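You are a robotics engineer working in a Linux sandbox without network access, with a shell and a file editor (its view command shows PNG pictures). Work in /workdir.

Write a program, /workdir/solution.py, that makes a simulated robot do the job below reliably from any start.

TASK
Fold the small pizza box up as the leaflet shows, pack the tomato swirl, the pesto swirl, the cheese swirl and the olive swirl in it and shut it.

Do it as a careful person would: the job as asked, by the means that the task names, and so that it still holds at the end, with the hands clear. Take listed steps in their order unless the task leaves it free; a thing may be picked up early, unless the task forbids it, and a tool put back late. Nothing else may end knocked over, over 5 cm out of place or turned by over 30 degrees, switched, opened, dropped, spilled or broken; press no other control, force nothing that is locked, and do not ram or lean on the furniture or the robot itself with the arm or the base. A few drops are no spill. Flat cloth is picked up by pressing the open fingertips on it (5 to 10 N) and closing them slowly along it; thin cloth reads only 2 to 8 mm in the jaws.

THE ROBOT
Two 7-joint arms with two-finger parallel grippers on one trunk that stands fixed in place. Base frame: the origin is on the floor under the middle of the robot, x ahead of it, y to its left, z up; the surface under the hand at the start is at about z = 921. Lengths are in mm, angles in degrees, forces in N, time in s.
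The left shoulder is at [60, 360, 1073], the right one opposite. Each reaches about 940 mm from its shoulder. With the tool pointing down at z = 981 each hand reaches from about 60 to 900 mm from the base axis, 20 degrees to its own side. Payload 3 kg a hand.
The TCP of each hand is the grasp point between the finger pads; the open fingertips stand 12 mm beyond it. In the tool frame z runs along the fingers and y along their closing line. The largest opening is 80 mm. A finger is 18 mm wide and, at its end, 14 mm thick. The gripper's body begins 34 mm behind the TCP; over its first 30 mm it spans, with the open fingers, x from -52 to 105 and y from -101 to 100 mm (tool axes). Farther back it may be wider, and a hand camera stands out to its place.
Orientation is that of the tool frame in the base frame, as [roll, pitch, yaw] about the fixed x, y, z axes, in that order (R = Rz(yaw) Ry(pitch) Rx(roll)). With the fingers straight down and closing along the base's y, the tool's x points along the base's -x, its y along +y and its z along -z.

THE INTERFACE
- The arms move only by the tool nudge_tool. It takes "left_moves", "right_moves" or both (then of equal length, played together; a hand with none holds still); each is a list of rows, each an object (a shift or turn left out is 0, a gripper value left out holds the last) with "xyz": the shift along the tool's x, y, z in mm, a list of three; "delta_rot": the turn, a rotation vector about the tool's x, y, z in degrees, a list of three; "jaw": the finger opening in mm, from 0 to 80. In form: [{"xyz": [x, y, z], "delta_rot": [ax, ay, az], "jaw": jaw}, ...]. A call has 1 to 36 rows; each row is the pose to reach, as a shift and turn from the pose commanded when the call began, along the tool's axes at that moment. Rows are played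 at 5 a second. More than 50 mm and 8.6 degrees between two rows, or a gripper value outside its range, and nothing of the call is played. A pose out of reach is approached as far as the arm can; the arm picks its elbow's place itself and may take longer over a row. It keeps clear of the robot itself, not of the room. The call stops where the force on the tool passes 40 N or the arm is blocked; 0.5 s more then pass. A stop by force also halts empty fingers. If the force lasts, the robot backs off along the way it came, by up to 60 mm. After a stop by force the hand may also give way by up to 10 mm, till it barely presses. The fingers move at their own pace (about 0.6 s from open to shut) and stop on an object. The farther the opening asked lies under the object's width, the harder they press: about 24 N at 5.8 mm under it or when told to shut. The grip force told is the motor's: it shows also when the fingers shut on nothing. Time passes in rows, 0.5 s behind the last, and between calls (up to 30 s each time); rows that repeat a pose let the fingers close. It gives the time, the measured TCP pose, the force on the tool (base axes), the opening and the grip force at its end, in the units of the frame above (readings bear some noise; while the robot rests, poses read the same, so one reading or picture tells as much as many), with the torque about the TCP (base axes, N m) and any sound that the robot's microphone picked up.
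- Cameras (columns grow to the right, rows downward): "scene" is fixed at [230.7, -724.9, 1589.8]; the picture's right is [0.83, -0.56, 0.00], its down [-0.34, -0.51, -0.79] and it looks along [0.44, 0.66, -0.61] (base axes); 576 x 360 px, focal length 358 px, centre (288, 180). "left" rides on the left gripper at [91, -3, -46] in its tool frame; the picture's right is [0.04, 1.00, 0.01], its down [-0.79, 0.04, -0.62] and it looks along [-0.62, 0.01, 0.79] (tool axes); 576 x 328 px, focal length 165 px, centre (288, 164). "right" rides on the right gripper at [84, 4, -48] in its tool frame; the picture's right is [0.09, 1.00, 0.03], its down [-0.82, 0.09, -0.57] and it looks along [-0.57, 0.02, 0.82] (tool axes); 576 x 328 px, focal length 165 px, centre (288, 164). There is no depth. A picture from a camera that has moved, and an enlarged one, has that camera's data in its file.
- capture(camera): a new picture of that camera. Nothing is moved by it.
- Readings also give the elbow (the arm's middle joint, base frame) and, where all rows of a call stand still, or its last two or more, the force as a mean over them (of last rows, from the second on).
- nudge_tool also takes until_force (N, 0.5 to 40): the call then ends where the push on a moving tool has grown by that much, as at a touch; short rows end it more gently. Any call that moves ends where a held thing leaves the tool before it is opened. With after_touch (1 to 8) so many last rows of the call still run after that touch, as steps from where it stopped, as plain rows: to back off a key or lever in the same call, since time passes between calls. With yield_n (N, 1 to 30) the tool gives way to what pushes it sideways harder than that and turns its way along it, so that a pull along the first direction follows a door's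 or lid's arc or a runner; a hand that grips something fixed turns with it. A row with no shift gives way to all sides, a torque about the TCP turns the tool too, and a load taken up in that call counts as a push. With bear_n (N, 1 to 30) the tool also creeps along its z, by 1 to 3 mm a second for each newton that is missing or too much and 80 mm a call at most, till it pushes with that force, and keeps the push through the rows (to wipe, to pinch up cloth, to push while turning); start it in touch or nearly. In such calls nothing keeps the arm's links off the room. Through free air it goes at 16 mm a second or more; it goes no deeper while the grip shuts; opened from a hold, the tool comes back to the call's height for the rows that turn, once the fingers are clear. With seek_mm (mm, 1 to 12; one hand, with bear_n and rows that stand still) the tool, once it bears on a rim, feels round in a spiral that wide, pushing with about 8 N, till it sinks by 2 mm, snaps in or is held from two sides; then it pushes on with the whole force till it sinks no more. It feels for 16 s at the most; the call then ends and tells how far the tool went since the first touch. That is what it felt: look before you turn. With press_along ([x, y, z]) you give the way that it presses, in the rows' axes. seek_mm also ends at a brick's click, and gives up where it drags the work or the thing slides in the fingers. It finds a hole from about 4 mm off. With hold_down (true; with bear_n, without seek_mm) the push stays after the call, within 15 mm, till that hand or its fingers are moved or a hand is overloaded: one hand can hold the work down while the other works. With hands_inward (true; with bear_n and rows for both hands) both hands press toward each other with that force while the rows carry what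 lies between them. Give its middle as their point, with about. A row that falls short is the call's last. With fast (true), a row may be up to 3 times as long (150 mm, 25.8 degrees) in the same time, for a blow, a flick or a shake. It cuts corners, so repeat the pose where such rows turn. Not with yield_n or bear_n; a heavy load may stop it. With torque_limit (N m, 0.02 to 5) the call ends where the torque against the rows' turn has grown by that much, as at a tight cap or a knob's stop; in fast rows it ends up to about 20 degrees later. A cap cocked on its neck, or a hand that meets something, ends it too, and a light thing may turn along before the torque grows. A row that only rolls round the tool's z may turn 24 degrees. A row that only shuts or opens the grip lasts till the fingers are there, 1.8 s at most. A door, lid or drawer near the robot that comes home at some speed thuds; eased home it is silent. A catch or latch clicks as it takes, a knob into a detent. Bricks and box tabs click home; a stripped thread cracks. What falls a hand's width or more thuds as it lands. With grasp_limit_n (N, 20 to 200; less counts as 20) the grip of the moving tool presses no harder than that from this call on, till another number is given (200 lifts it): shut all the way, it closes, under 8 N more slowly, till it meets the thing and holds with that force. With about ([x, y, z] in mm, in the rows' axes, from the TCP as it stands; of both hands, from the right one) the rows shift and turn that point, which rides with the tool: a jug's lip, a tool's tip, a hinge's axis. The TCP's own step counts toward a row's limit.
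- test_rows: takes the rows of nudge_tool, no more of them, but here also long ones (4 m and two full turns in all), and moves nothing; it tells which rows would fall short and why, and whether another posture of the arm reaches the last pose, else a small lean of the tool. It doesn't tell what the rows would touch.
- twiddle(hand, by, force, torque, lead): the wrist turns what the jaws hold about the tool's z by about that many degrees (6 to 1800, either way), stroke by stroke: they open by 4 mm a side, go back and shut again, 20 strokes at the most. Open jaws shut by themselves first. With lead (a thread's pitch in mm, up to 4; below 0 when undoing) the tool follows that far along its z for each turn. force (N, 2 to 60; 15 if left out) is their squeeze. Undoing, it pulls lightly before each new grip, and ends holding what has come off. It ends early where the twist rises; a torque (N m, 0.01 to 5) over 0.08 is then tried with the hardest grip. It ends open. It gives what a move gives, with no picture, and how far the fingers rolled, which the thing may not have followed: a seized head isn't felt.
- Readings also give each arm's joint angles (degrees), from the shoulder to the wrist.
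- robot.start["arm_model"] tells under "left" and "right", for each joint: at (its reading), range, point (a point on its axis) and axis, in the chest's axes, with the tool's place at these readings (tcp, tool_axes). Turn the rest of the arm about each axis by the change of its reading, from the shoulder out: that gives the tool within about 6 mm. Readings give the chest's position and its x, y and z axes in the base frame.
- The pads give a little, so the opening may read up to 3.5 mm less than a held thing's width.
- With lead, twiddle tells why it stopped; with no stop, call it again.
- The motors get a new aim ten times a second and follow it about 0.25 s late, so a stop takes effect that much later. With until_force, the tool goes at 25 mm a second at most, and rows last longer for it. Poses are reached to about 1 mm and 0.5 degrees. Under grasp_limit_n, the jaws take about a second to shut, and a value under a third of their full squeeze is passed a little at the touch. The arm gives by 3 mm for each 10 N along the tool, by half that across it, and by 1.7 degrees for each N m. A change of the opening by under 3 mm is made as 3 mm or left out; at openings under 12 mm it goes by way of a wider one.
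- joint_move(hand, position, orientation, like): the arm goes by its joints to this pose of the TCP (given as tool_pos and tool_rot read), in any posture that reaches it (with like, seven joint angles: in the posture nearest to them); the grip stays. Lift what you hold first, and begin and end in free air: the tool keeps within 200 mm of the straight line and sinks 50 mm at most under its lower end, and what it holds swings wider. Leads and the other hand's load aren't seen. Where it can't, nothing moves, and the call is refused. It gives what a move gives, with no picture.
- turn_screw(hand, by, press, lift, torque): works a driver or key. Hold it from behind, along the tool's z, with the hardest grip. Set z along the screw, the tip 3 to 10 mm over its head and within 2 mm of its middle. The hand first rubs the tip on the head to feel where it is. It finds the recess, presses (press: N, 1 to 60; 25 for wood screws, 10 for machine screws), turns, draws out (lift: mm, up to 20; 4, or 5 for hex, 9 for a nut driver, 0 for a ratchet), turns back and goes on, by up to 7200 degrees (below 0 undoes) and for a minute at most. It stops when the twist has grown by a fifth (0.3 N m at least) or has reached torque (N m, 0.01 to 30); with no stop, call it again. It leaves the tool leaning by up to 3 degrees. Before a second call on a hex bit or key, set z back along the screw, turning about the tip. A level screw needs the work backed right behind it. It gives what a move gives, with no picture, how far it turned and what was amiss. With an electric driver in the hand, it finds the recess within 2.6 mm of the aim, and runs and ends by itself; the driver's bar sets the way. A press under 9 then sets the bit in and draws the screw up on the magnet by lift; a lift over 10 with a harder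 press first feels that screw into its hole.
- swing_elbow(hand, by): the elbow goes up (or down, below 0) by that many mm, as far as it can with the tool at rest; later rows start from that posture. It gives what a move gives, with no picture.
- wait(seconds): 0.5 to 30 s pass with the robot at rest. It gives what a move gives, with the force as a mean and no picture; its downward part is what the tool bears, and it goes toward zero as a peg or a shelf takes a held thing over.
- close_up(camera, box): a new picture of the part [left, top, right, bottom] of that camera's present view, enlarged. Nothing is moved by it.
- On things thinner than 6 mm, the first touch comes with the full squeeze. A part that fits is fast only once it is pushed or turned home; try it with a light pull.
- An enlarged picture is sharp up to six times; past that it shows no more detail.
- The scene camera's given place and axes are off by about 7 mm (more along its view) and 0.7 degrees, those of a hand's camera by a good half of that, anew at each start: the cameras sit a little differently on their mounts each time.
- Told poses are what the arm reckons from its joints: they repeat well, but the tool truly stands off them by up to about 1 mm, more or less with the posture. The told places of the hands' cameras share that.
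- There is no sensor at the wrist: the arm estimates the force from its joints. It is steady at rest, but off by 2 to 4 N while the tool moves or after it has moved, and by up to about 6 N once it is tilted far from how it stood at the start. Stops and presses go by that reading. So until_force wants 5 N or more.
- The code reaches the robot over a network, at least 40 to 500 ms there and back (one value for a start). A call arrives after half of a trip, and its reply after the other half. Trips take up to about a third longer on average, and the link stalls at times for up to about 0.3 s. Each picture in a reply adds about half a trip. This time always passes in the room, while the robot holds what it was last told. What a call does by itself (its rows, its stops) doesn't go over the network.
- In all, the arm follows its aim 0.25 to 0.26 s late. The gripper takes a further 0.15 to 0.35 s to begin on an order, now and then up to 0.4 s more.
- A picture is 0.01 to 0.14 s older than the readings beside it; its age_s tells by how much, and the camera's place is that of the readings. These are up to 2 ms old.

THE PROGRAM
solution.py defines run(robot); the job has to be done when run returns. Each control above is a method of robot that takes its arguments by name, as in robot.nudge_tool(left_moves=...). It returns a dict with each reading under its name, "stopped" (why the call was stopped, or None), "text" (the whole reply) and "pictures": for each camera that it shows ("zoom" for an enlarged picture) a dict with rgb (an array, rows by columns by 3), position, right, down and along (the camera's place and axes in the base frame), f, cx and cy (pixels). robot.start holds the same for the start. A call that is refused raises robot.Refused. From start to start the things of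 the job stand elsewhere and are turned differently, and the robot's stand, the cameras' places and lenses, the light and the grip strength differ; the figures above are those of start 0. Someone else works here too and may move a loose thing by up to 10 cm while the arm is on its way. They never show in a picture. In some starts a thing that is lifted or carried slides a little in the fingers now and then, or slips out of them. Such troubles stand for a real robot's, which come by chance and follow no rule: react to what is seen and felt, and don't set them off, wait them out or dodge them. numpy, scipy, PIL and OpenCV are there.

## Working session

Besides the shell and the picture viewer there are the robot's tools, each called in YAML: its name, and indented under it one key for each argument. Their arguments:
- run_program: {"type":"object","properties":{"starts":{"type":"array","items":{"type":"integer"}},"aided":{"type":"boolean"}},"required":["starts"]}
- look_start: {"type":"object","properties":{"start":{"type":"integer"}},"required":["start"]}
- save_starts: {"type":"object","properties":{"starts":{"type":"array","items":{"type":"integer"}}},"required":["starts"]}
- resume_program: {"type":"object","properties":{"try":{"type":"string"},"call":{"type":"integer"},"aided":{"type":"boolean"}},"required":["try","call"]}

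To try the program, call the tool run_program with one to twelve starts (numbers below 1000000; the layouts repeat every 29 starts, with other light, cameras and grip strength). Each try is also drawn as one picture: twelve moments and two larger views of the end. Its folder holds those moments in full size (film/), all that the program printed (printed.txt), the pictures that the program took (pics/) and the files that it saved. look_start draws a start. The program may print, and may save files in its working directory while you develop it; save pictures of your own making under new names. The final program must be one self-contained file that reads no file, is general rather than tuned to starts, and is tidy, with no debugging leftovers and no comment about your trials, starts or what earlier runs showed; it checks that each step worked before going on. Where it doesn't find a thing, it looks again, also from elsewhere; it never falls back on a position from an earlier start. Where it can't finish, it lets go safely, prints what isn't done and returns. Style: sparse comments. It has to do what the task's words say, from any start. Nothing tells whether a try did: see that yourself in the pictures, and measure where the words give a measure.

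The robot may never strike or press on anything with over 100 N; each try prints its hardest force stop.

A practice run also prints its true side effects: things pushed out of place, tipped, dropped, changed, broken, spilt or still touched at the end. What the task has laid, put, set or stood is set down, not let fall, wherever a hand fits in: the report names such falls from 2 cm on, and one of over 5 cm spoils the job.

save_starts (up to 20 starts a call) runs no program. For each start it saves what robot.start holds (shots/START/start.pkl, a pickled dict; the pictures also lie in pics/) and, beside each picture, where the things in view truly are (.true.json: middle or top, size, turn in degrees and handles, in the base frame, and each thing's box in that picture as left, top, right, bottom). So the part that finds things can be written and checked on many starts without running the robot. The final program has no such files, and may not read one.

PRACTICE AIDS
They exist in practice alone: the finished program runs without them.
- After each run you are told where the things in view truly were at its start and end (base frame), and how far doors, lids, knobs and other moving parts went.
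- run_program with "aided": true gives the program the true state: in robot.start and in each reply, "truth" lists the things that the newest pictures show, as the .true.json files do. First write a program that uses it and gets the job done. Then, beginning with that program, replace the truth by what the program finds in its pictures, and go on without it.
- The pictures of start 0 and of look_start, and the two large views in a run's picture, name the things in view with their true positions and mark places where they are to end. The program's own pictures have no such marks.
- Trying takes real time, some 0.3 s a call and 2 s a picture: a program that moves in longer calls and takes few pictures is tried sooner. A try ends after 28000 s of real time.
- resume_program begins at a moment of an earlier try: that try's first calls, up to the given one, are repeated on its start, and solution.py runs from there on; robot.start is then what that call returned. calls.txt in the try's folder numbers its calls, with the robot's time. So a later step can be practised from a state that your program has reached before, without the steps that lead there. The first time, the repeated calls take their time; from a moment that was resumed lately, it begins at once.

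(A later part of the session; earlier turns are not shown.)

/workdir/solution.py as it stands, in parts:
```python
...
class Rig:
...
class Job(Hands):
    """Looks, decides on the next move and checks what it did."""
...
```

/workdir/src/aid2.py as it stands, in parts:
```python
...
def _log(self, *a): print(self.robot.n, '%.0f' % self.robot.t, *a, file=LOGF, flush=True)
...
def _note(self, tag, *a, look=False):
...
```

```bash
cd /workdir && cat > tmp/inside.py <<'E'
import sys,glob,os,re
from PIL import Image,ImageDraw
ds=sorted(glob.glob('runs/%s_*'%sys.argv[1])); W,H=432,246
M=Image.new('RGB',(W*3,H*((len(ds)+2)//3)))
for k,d in enumerate(ds):
    ps=sorted(glob.glob(d+'/pics/*.png'),key=lambda p:int(os.path.basename(p).split('_')[0]))
    sd=[os.path.basename(p).split('_')[1][0] for p in ps]
    i=''.join(sd).rfind('lllr')
    im=Image.open(ps[i+2]).convert('RGB').resize((W,H),Image.LANCZOS)
    ImageDraw.Draw(im).text((4,4),d[-4:]+' '+os.path.basename(ps[i+2]),fill=(255,0,0))
    M.paste(im,(W*(k%3),H*(k//3)))
M.save('tmp/inside.png')
E
python3 tmp/inside.py 110; cut -d' ' -f4- runs/110_start3144/calls.txt | sort | uniq -c; for d in runs/109_start3130 runs/109_start3103; do echo == $d; grep -n -B6 -A3 'failed' $d/printed.txt | cut -c1-330; done; echo; grep -n -B8 -A8 'left the fingers' runs/109_start3120/printed.txt | cut -c1-260; cat tmp/nolook.py; cat dbg.sh
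```

```text
    113 capture
    338 nudge_tool
     24 swing_elbow
     23 wait
== runs/109_start3130
== runs/109_start3103
1:lay_out 0 0; fold_sides 76 154; A move failed: a hand was stopped
2-fold_ears 149 314; fold_front 207 491; fold_lid 237 569; pack 339 804; shut 436 958; The box is folded, packed and shut.

1:lay_out 0 0; fold_sides 74 155; fold_ears 139 304; fold_front 187 444; fold_lid 221 539; pack 324 780; A move failed: the swirl has left the fingers
2-shut 445 972; The box is folded, packed and shut.
LOOKS = False
#!/bin/bash
# dbg.sh [stop_step|-] [run_dir call step]
cd /workdir
cat src/core.py src/vision.py src/room.py src/hands.py src/job.py src/aid2.py > solution.py
if [ -n "$1" ] && [ "$1" != "-" ]; then echo "STOP = '$1'" >> solution.py; fi
if [ -n "$2" ]; then python3 - "$2" "$3" "$4" >> solution.py <<'PY'
import sys,pickle,base64,glob
S,_=pickle.load(open(glob.glob(f'runs/{sys.argv[1]}*/states.pkl')[0],'rb'))
n=int(sys.argv[2]); d=[s for s in S if s[0]<=n][-1]
print('RESUME = %r'%base64.b64encode(pickle.dumps((n,sys.argv[3],d[2]))))
print('state from',d[0],d[1],file=sys.stderr)
PY
fi
[ -n "$EXTRA" ] && cat $EXTRA >> solution.py
python3 -m py_compile solution.py
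```

View /workdir/tmp/inside.png

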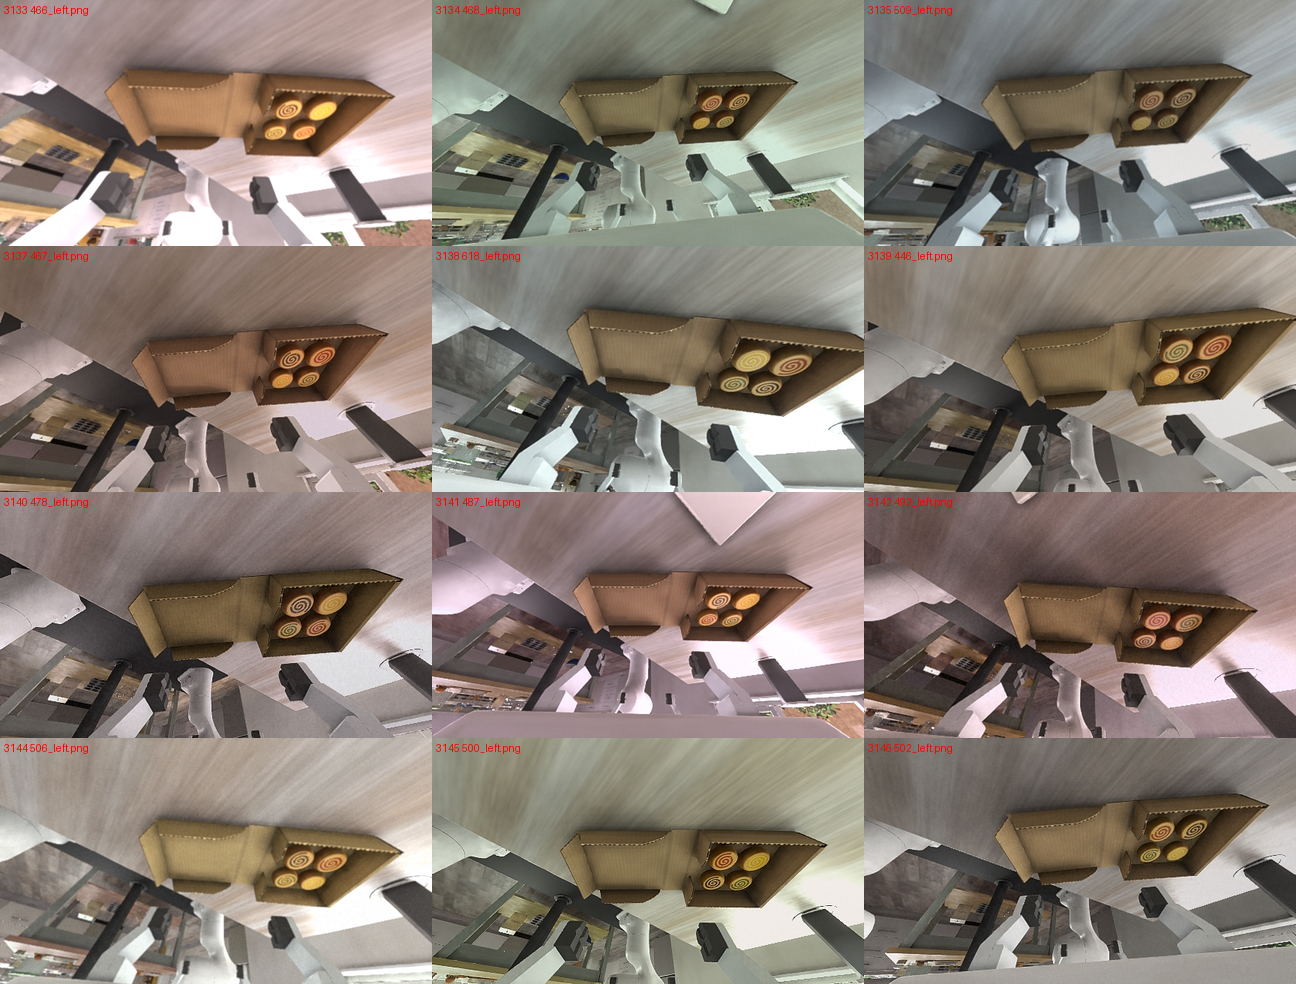

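```bash
cd /workdir && cp solution.py tmp/final_110.py && mkdir -p bak110 && cp src/*.py bak110/ && cat src/aid2.py; cat lg.sh; ls runs/109_start3103; for d in runs/10[4-9]_*; do for f in $d/*.txt $d/*.log; do [ -f $f ] && grep -H -n -i -E 'stop.*(force|blocked)|STOP' $f | grep -v -i 'push on' | cut -c1-260; done; done 2>/dev/null | grep -v printed | head -60
```

```text
import pickle, time, base64, traceback
np.set_printoptions(precision=1, suppress=True, linewidth=250)
PIV = {'back wall': (0, 91.6), 'front wall': (0, -91.6), 'left side': (-86.5, 0), 'right side': (86.5, 0)}
TN = {'front': 'front wall', 'top': 'wall top', 'inner': 'inner wall', 'back': 'back wall', 'lid': 'lid', 'flap': 'lid flap'}
for _s in SIDES:
    TN.update({_s + ' side': OTHER[_s] + ' side', _s + ' front ear': OTHER[_s] + ' front ear', _s + ' back ear': OTHER[_s] + ' back ear', _s + ' wing': OTHER[_s] + ' lid wing'})
AB = {c: (''.join(w[0] for w in c.split()) if ' ' in c else c) for c in CREASES}
LOGF = open('log.txt', 'w')
RESUME = None
def things(r):
    t = r.get('truth') or []
    if isinstance(t, dict): t = t.get('things', t)
    return {x['name'].replace('small pizza box ', ''): x for x in t}
class Proxy:
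    def __init__(s, robot):
        s.r, s.n, s.start, s.Refused, s.T, s.fresh, s.t, s.shots = robot, 0, robot.start, robot.Refused, things(robot.start), {}, robot.start['time_s'], []
        s.last = robot.start
    def __getattr__(s, name):
        f = getattr(s.r, name)
        def call(**k):
            try: r = f(**k)
            except s.Refused as e:
                print(s.n, 'REFUSED', e, file=LOGF, flush=True); raise
            s.n += 1; s.t = r.get('time_s', s.t)
            if name in ('capture', 'close_up'):
                s.T.update(things(r)); s.fresh.update(things(r))
                s.shots.append((s.n, k['camera'], {x: s.last[x] for x in s.last if 'tool' in x or 'opening' in x}, things(r)))
            else:
                s.fresh = {}; prev = s.last; s.last = r
                extra = [l for l in r['text'].split('\n') if l.strip() and not l.startswith(('left_', 'right_', 'chest', 'time_s', 'stopped', 'stops so far')) and 'joints allow' not in l]
                if name == 'swing_elbow': print(s.n, '   elbow', k['hand'], np.array(prev[k['hand'] + '_joint angles']).round(), np.array(r[k['hand'] + '_joint angles']).round(), r[k['hand'] + '_elbow'], file=LOGF, flush=True)
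                if r['stopped'] or extra: print(s.n, '   !', r['stopped'], *extra, file=LOGF, flush=True)
            return r
        return call
def _log(self, *a): print(self.robot.n, '%.0f' % self.robot.t, *a, file=LOGF, flush=True)
def _tframe(T):
    if 'small pizza box' not in T: return None
    b = T['small pizza box']; A = [(0, 0)]; B = [b['centre'][:2]]
    for n, p in PIV.items():
        if n in T: A.append(p); B.append(T[n]['pivot'][:2])
    A = np.array(A, float); B = np.array(B, float); a = A - A.mean(0); c = B - B.mean(0)
    yaw = np.degrees(np.arctan2((a[:, 0] * c[:, 1] - a[:, 1] * c[:, 0]).sum(), (a * c).sum())) if len(A) > 3 else b['yaw']
    return Frame(np.append(B.mean(0) - turn(Z, yaw)[:2, :2] @ A.mean(0), b['foot_top_z'][0]), wrap(yaw - 90))
def _state(self, box=None):
    T = self.robot.fresh; f = _tframe(T); box = box or self.box
    return ('true-est %s %.1f%s' % (box.local(f.o), wrap(f.yaw - box.yaw), ' tilt %s' % T['small pizza box']['tilt'] if T['small pizza box'].get('tilt') else '') if f else '')
def _note(self, tag, *a, look=False):
    g = self.rig; more = []
    if look and LOOKS:
        self.robot.capture(camera='scene'); T = self.robot.fresh
        more = ['|', _state(self)] + ['%s %.0f' % (AB[c], T[TN[c]]['now']) for c in CREASES if TN[c] in T and abs(T[TN[c]]['now']) > 1.5]
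        if tag in ('seat', 'shut', 'home') and all(TN[c] in T for c in ('front', 'top', 'inner')):
            f, t, i = [T[TN[c]]['now'] for c in ('front', 'top', 'inner')]
            more = more[:5] + ['tab %.2f %.2f' % (91.5 + 51 * cos(f) + 7.1 * cos(f + t) + 51.4 * cos(f + t + i), 1.6 + 51 * sin(f) + 7.1 * sin(f + t) + 51.4 * sin(f + t + i))]
    _log(self, '  ', tag, *[np.round(np.array(x, float), 1) for x in a], *[f"| {s[0]} {self.box.local(g.spot(s))} F {(g.force(s) @ self.box.R).round()} j{g.last[s + '_opening']}" for s in SIDES if self.box.local(g.spot(s))[2] < 110], *more)
def _seen(self, found, moved):
    m, f, A = found; T = self.robot.fresh
    _log(self, ' SEEN %.2f' % m, f.o, '%.1f' % f.yaw, _state(self, f),
         *['%s%s %.0f%s' % ('*' * (c in moved), AB[c], A[c], '/%.0f' % T[TN[c]]['now'] if TN[c] in T else '') for c in CREASES
           if c in moved or (abs(A[c] - T[TN[c]]['now']) > 4 if TN[c] in T else not T and A[c] > 8)])
Hands.note = _note; Job.seen = _seen
STATES = []
def _save(self, tag):
    STATES.append((self.robot.n, tag, dict(box=(self.box.o, self.box.yaw), angles=dict(self.angles), mounts=dict(self.mounts), gains=dict(self.gains),
        room=self.room and ((self.room.edge.o, self.room.edge.yaw), self.room.posts.data[:-1], self.room.board), focus=self.focus, high=self.high, size=self.size, doubt=self.doubt, kept=list(self.kept))))
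    pickle.dump((STATES, self.robot.shots), open('states.pkl', 'wb'))
_attempt = Job.attempt
def _att(self, move, *args, **k):
    _save(self, move.__name__)
    _log(self, '>>', move.__name__, *[a if isinstance(a, str) else '%.0f' % a for a in args if np.isscalar(a)], *list(k.get('expect') or ())[:1])
    return _attempt(self, move, *args, **k)
Job.attempt = _att
_init = Job.__init__
def _ini(self, robot):
    _init(self, Proxy(robot)); Job.me = self
    if RESUME:
        n, step, d = pickle.loads(base64.b64decode(RESUME)); self.robot.n = n
        d['box'] = Frame(*d['box']); r = d['room']; d['room'] = r and Room(Frame(*r[0]), r[1], r[2]); self.__dict__.update(d)
        for name in STEPS[:STEPS.index(step)]: setattr(self, name, lambda: None)
Job.__init__ = _ini
STEPS = ['lay_out', 'fold_sides', 'fold_ears', 'fold_front', 'fold_lid', 'pack', 'shut']
STOP = None; LOOKS = True
def _wrap(name):
    f = getattr(Job, name)
    def step(self):
        if STOP and STEPS.index(name) > STEPS.index(STOP): return
        _save(self, name); _log(self, '====', name); print(name, self.robot.n, '%.0f' % self.robot.t, end='; ')
        try: f(self)
        except Failed as e: _log(self, 'FAILED', e); raise
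        except Exception: _log(self, traceback.format_exc()); raise
        finally: _save(self, 'end ' + name)
    setattr(Job, name, step)
for _n in STEPS: _wrap(_n)
_print = print
def print(*a, **k):
    _print(*a, **k)
    if 'file' not in k and 'end' not in k: _print('   PRINT', *a, file=LOGF, flush=True)
def zoom(self, p, cam='scene', mm=260):
    c = self.robot.capture(camera=cam)['pictures'][cam] if cam != 'scene' or not hasattr(self, '_sc') else self._sc
    if cam == 'scene': self._sc = c
    q = self.box.world(p) - c['position']; z = q @ c['along']; w = min(570, mm * c['f'] / z); H = 2 * c['cy']; h = w * H / 576
    u = np.clip([c['cx'] + c['f'] * (q @ c['right']) / z, c['cy'] + c['f'] * (q @ c['down']) / z], [w / 2, h / 2], [576 - w / 2, H - h / 2])
    self.robot.close_up(camera=cam, box=[int(u[0] - w / 2), int(u[1] - h / 2), int(u[0] + w / 2), int(u[1] + h / 2)])
#!/bin/bash
# lg.sh [run-prefix] : compact log
cd /workdir; d=$(ls -d runs/${1}* | tail -1); echo $d
sed -E 's/ +/ /g; s/\[ /[/g; s/ \]/]/g; s/\. / /g; s/\.\]/]/g; s/ \(the readings are from after the stop\)//; s/; the commanded pose is now the measured one//; s/true-est/d/' $d/log.txt | grep -v "as far as the arm can: row 1$" | cut -c1-${2:-260}
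calls.txt
film
film.png
log.txt
pics
printed.txt
solution.py
states.pkl
runs/109_start3103/log.txt:3:14    ! stopped in row 14 (right hand): the force on the tool changed by as much as was asked; the commanded pose now lies on the row's line, as far along as the tool got
runs/109_start3103/log.txt:22:48    ! stopped in row 4 (left hand): the force on the tool changed by as much as was asked; the commanded pose now lies on the row's line, as far along as the tool got
runs/109_start3103/log.txt:25:53    ! stopped in row 5 (right hand): the force on the tool changed by as much as was asked; the commanded pose now lies on the row's line, as far along as the tool got
runs/109_start3103/log.txt:49:134    ! stopped in row 14 (left hand): the force on the tool passed its limit at 40 N (the readings are from after the stop); the commanded pose is now the measured one
runs/109_start3103/log.txt:50:   PRINT A move failed: a hand was stopped
runs/109_start3103/log.txt:128:358    ! stopped in row 2 (left hand): the held thing left the tool; the commanded pose is now the measured one
runs/109_start3103/log.txt:137:380    ! stopped in row 2 (left hand): the held thing left the tool; the commanded pose is now the measured one
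runs/109_start3103/log.txt:146:402    ! stopped in row 2 (left hand): the held thing left the tool; the commanded pose is now the measured one
runs/109_start3103/log.txt:155:424    ! stopped in row 2 (left hand): the held thing left the tool; the commanded pose is now the measured one
runs/109_start3107/log.txt:3:14    ! stopped in row 18 (right hand): the force on the tool changed by as much as was asked; the commanded pose now lies on the row's line, as far along as the tool got
runs/109_start3107/log.txt:16:38    ! stopped in row 5 (left hand): the force on the tool changed by as much as was asked; the commanded pose now lies on the row's line, as far along as the tool got
runs/109_start3107/log.txt:17:42    ! stopped in row 5 (right hand): the force on the tool changed by as much as was asked; the commanded pose now lies on the row's line, as far along as the tool got
runs/109_start3107/log.txt:109:327    ! stopped in row 2 (left hand): the held thing left the tool; the commanded pose is now the measured one
runs/109_start3107/log.txt:118:349    ! stopped in row 2 (left hand): the held thing left the tool; the commanded pose is now the measured one
runs/109_start3107/log.txt:135:392    ! stopped in row 2 (left hand): the held thing left the tool; the commanded pose is now the measured one
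runs/109_start3119/log.txt:3:14    ! stopped in row 25 (right hand): the force on the tool changed by as much as was asked; the commanded pose now lies on the row's line, as far along as the tool got
runs/109_start3119/log.txt:26:62    ! stopped in row 5 (left hand): the force on the tool changed by as much as was asked; the commanded pose now lies on the row's line, as far along as the tool got
runs/109_start3119/log.txt:29:67    ! stopped in row 5 (right hand): the force on the tool changed by as much as was asked; the commanded pose now lies on the row's line, as far along as the tool got
runs/109_start3119/log.txt:88:228    ! stopped in row 8 (right hand): the held thing left the tool; the commanded pose is now the measured one
runs/109_start3119/log.txt:130:350    ! stopped in row 2 (left hand): the held thing left the tool; the commanded pose is now the measured one
runs/109_start3119/log.txt:139:372    ! stopped in row 2 (left hand): the held thing left the tool; the commanded pose is now the measured one
runs/109_start3119/log.txt:149:396    ! stopped in row 1 (left hand): the held thing left the tool; the commanded pose is now the measured one
runs/109_start3119/log.txt:157:416    ! stopped in row 2 (left hand): the held thing left the tool; the commanded pose is now the measured one
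runs/109_start3120/log.txt:3:14    ! stopped in row 18 (right hand): the force on the tool changed by as much as was asked; the commanded pose now lies on the row's line, as far along as the tool got
runs/109_start3120/log.txt:18:45    ! stopped in row 5 (left hand): the force on the tool changed by as much as was asked; the commanded pose now lies on the row's line, as far along as the tool got
runs/109_start3120/log.txt:21:50    ! stopped in row 5 (right hand): the force on the tool changed by as much as was asked; the commanded pose now lies on the row's line, as far along as the tool got
runs/109_start3120/log.txt:127:335    ! stopped in row 2 (left hand): the held thing left the tool; the commanded pose is now the measured one
runs/109_start3120/log.txt:136:357    ! stopped in row 2 (left hand): the held thing left the tool; the commanded pose is now the measured one
runs/109_start3120/log.txt:148:389    ! stopped in row 2 (left hand): the held thing left the tool; the commanded pose is now the measured one
runs/109_start3120/log.txt:157:411    ! stopped in row 2 (left hand): the held thing left the tool; the commanded pose is now the measured one
runs/109_start3120/log.txt:166:433    ! stopped in row 2 (left hand): the held thing left the tool; the commanded pose is now the measured one
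runs/109_start3122/log.txt:4:14    ! stopped in row 20 (right hand): the force on the tool changed by as much as was asked; the commanded pose now lies on the row's line, as far along as the tool got
runs/109_start3122/log.txt:35:65    ! stopped in row 5 (left hand): the force on the tool changed by as much as was asked; the commanded pose now lies on the row's line, as far along as the tool got
runs/109_start3122/log.txt:38:70    ! stopped in row 5 (right hand): the force on the tool changed by as much as was asked; the commanded pose now lies on the row's line, as far along as the tool got
runs/109_start3122/log.txt:180:387    ! stopped in row 1 (left hand): the held thing left the tool; the commanded pose is now the measured one
runs/109_start3122/log.txt:188:407    ! stopped in row 2 (left hand): the held thing left the tool; the commanded pose is now the measured one
runs/109_start3122/log.txt:197:429    ! stopped in row 2 (left hand): the held thing left the tool; the commanded pose is now the measured one
runs/109_start3122/log.txt:206:451    ! stopped in row 2 (left hand): the held thing left the tool; the commanded pose is now the measured one
runs/109_start3123/log.txt:4:14    ! stopped in row 6 (right hand): the force on the tool changed by as much as was asked; the commanded pose now lies on the row's line, as far along as the tool got
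runs/109_start3123/log.txt:17:38    ! stopped in row 5 (left hand): the force on the tool changed by as much as was asked; the commanded pose now lies on the row's line, as far along as the tool got
runs/109_start3123/log.txt:20:43    ! stopped in row 5 (right hand): the force on the tool changed by as much as was asked; the commanded pose now lies on the row's line, as far along as the tool got
runs/109_start3123/log.txt:184:411    ! stopped in row 2 (left hand): the held thing left the tool; the commanded pose is now the measured one
runs/109_start3123/log.txt:193:433    ! stopped in row 2 (left hand): the held thing left the tool; the commanded pose is now the measured one
runs/109_start3124/log.txt:3:14    ! stopped in row 15 (right hand): the force on the tool changed by as much as was asked; the commanded pose now lies on the row's line, as far along as the tool got
runs/109_start3124/log.txt:18:45    ! stopped in row 5 (left hand): the force on the tool changed by as much as was asked; the commanded pose now lies on the row's line, as far along as the tool got
runs/109_start3124/log.txt:19:49    ! stopped in row 5 (right hand): the force on the tool changed by as much as was asked; the commanded pose now lies on the row's line, as far along as the tool got
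runs/109_start3124/log.txt:78:210    ! stopped in row 8 (right hand): the held thing left the tool; the commanded pose is now the measured one
runs/109_start3124/log.txt:124:334    ! stopped in row 2 (left hand): the held thing left the tool; the commanded pose is now the measured one
runs/109_start3124/log.txt:136:368    ! stopped in row 2 (left hand): the held thing left the tool; the commanded pose is now the measured one
runs/109_start3124/log.txt:150:403    ! stopped in row 2 (left hand): the held thing left the tool; the commanded pose is now the measured one
runs/109_start3124/log.txt:162:437    ! stopped in row 2 (left hand): the held thing left the tool; the commanded pose is now the measured one
runs/109_start3125/log.txt:3:14    ! stopped in row 19 (right hand): the force on the tool changed by as much as was asked; the commanded pose now lies on the row's line, as far along as the tool got
runs/109_start3125/log.txt:28:57    ! stopped in row 5 (left hand): the force on the tool changed by as much as was asked; the commanded pose now lies on the row's line, as far along as the tool got
runs/109_start3125/log.txt:29:61    ! stopped in row 5 (right hand): the force on the tool changed by as much as was asked; the commanded pose now lies on the row's line, as far along as the tool got
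runs/109_start3125/log.txt:154:368    ! stopped in row 2 (left hand): the held thing left the tool; the commanded pose is now the measured one
runs/109_start3125/log.txt:164:392    ! stopped in row 1 (left hand): the held thing left the tool; the commanded pose is now the measured one
runs/109_start3125/log.txt:172:412    ! stopped in row 2 (left hand): the held thing left the tool; the commanded pose is now the measured one
runs/109_start3125/log.txt:181:434    ! stopped in row 2 (left hand): the held thing left the tool; the commanded pose is now the measured one
runs/109_start3126/log.txt:3:14    ! stopped in row 16 (right hand): the force on the tool changed by as much as was asked; the commanded pose now lies on the row's line, as far along as the tool got
runs/109_start3126/log.txt:14:37    ! stopped in row 5 (left hand): the force on the tool changed by as much as was asked; the commanded pose now lies on the row's line, as far along as the tool got
```

```bash
cd /workdir && ./lg.sh 109_start3103 200 | sed -n 40,62p; echo; ./lg.sh 109_start3130 200 | grep -B4 -A3 'its limit'; echo; ./lg.sh 109_start3120 200 | grep -B5 -A8 'left the fingers'; echo; grep -n -A26 'def tilt(' src/hands.py; EXTRA=tmp/nolook.py ./dbg.sh fold_lid
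cat >> solution.py <<'E'
_order = Rig.order
def _ord(self, control, **k):
    _order(self, control, **k)
    if self.last['stopped'] and 'its limit' in self.last['stopped']:
        st = [f for f in traceback.extract_stack() if f.name not in ('_ord', 'go', 'play', 'work')][-2:]
        _log(Job.me, 'HARD', *['%s:%d %s' % (f.name, f.lineno, (f.line or '')[:60]) for f in st]); _note(Job.me, 'hard')
Rig.order = _ord
E
```

```text
111 241 top | r [14.9 -97.8 5.4] F [-6 -3 20] j0.0
118 252 SEEN 0.78 [473.2 -43.1 921.4] -32.6 *ls 25 *rs 18
118 252 >> fold_over left 42 25 142 left side
124 270 over 142.0 | l [-14.5 64.2 29.5] F [-1 1 8] j0.0 | r [15.5 -39.7 4.4] F [-3 -4 17] j0.0
129 275 SEEN 0.81 [472.6 -43.5 921.4] -32.7 *ls 76 rs 19
129 275 >> fold_over right 42 19 142 right side
134 ! stopped in row 14 (left hand): the force on the tool passed its limit at 40 N
 PRINT A move failed: a hand was stopped
134 285 failed | l [-12.6 41.7 6.3] F [0 -2 7] j9.8 | r [15.5 -105.9 38.8] F [-0 1 -2] j0.0
138 291 SEEN 0.81 [478.9 -15.7 921.4] -26.4 ls 74 *rs 39
138 291 >> fold_over right 42 39 142 right side
144 309 over 142.0 | l [-14.5 40.1 3.9] F [-4 -1 18] j0.0 | r [15.2 -64.1 27.8] F [-1 -7 5] j0.0
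149 314 SEEN 0.87 [479.1 -15.6 921.4] -26.5 ls 76 *rs 84
149 314 ==== fold_ears
149 314 >> push_ear left 1 0 147 left front ear
151 elbow right [-7 -28 55 150 7 40 68] [36 -17 10 149 -23 43 89] [41.0, -355.0, 1398.9]
155 336 over 146.8 21.1 | l [68.4 76.8 31.2] F [2 -1 0] j21.1 | r [-54.8 -87.2 33.2] F [-1 0 -1] j2.9
161 348 SEEN 0.89 [479.7 -15.3 921.4] -26.9 ls 76 *lfe 88 rs 84
161 348 >> push_ear right 1 0 139 right front ear
163 elbow right [96 -31 -78 136 -32 48 -115] [80 -14 -64 138 -8 42 -132] [126.0, -415.0, 1388.0]
167 370 over 139.5 17.3 | l [-54.6 87.3 33.8] F [-1 1 3] j2.8 | r [71.3 -75.7 30.7] F [3 -4 -0] j17.3
171 elbow left [-9 -25 42 144 26 37 -11] [-1 -22 35 144 20 36 -7] [2.0, 311.0, 1391.0]
174 386 SEEN 0.88 [479.2 -15.5 921.4] -27.1 ls 78 lfe 88 rs 83 *rfe 77

200 464 >> roll_front right front
202 elbow left [-3 -20 54 150 21 19 4] [4 -18 47 151 12 18 11] [14.9, 303.0, 1390.8]
206 487 down | l [-81.9 -0.9 46.4] F [-0 1 12] j59.2 | r [77.5 -13.3 14.6] F [-1 1 5] j32.6
207 489 shut | l [-81.9 -0.9 45.7] F [2 0 9] j58.5 | r [85.1 -13.5 14.7] F [-5 1 1] j9.2
210 ! stopped in row 3 (right hand): the force on the tool passed its limit at 40 N
212 504 seat 1.3 | r [89.4 -12.6 10] F [-4 -6 30] j15.2
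214 ! None heard: click, click
215 517 seat 0.0 | r [89 -12.7 8.1] F [-4 -6 25] j14.8

353 825 hover [670.3 155.8 928.7 51.7 26.3] [100 100 100] | l [-141.1 291.1 89] F [-0 0 1] j80.0
355 828 last [100 100 100 97.4] | l [-141.2 290.7 49.7] F [0 -0 -1] j63.0
357 ! stopped in row 2 (left hand): the held thing left the tool
359 835 grip 46.0 2.1 | l [-141 290.8 19.8] F [-0 1 -1] j46.0
362 841 load [-1.3 -2.3 -1.1] [20] 0.1 47.6 | l [-32.5 -31.6 77.4] F [-1 1 -2] j47.6
 PRINT A move failed: the swirl has left the fingers
364 848 set 1.0 | l [-140.5 290.8 21.9] F [0 1 4] j48.0
369 856 swirls [572.8 -197 919 52 26.1 90 87.5]
373 861 swirls [671.9 254 928.3 51.8 26.6 100 100] [670.1 155.9 928.1 51.2 26.8 100 100] [595.3 263.8 929.1 52.4 26.2 100 100]
375 863 hover [669.9 155.9 928.3 51 27] [100 100 0] | l [-141.7 290.6 89] F [-1 2 1] j79.9
379 868 swirls [572.7 -197.1 919 52 26.1 92.5 87.5]
383 874 swirls [583.9 162.4 928.2 51.5 26.9 100 100] [672 254.2 927.8 51.9 26.8 100 100] [595.2 264.1 928.6 52.5 26.1 100 100]
385 876 hover [583.9 162.1 928 51.5 26.5] [100 100 100] | l [-208.4 235.3 89.4] F [-0 0 0] j79.9
387 879 last [100 100 100 97.4] | l [-207.8 235.6 49.4] F [0 0 0] j62.9

119:    def tilt(self, t, u, hinge, length, raised):
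120-        """Starts a crease: t pins its flap to the table, a finger of the other hand lifts the opposite flap's edge.
121-
122-        An edge that lies flat holds on the fingertip's corner only for a low lift with the finger upright.
123-        """
124-        s, k = OTHER[t], -SIGN[t]
125-        edge = vec(2 * hinge, 0, 0) + length * ray(raised)
126-        bite, top, leans = (7, 52, (4.2, 12, 36)) if raised else (5, 20, (4.2, 3, -3))
127-
128-        def at(bite, z, a=0):
129-            r, _, z = turn(Y, -a) @ (edge + (-bite, 0, z - min(7, edge[2])))
130-            R = turn(Y, -k * max(0, a - 20) / 2) @ down(0, Y * k, np.interp(z, [1, 15, 150], leans))
131-            return self.box.pose((u, k * (r - hinge), z), R, 50, (0, 25 * k, 12))
132-
133-        way = [at(bite, -.7, a) for a in (4, 6, 9, *range(12, top + 1, 4))]
134-        self.travel({s: at(-13, 9), t: self.presser((u + 15 * k, -k * (hinge + 10.5)), -Y * k, 14, 11 * k)})
135-        self.hold(t, 21)
136-        self.work(s, [at(-9, 9), at(-7, 4), at(-5, -.7), at(bite, -.7), at(bite, -.7), way[0]], mm=3)
137-        self.note('bite')
138-        self.work(s, way)
139-        self.robot.wait(seconds=4.5)
140-        self.note('top', look=True)
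141-        self.work(s, way[:5:-1] + [at(-20, 0, 18)] if raised else way[::-1] + [at(bite, 0, 1), at(-12, 0, 1)])
142-        self.release(t)
143-
144-    def tilt_tray(self, t):
145-        """Starts the flap's crease: t pins the flap, the other hand swings the tray up about it."""
```

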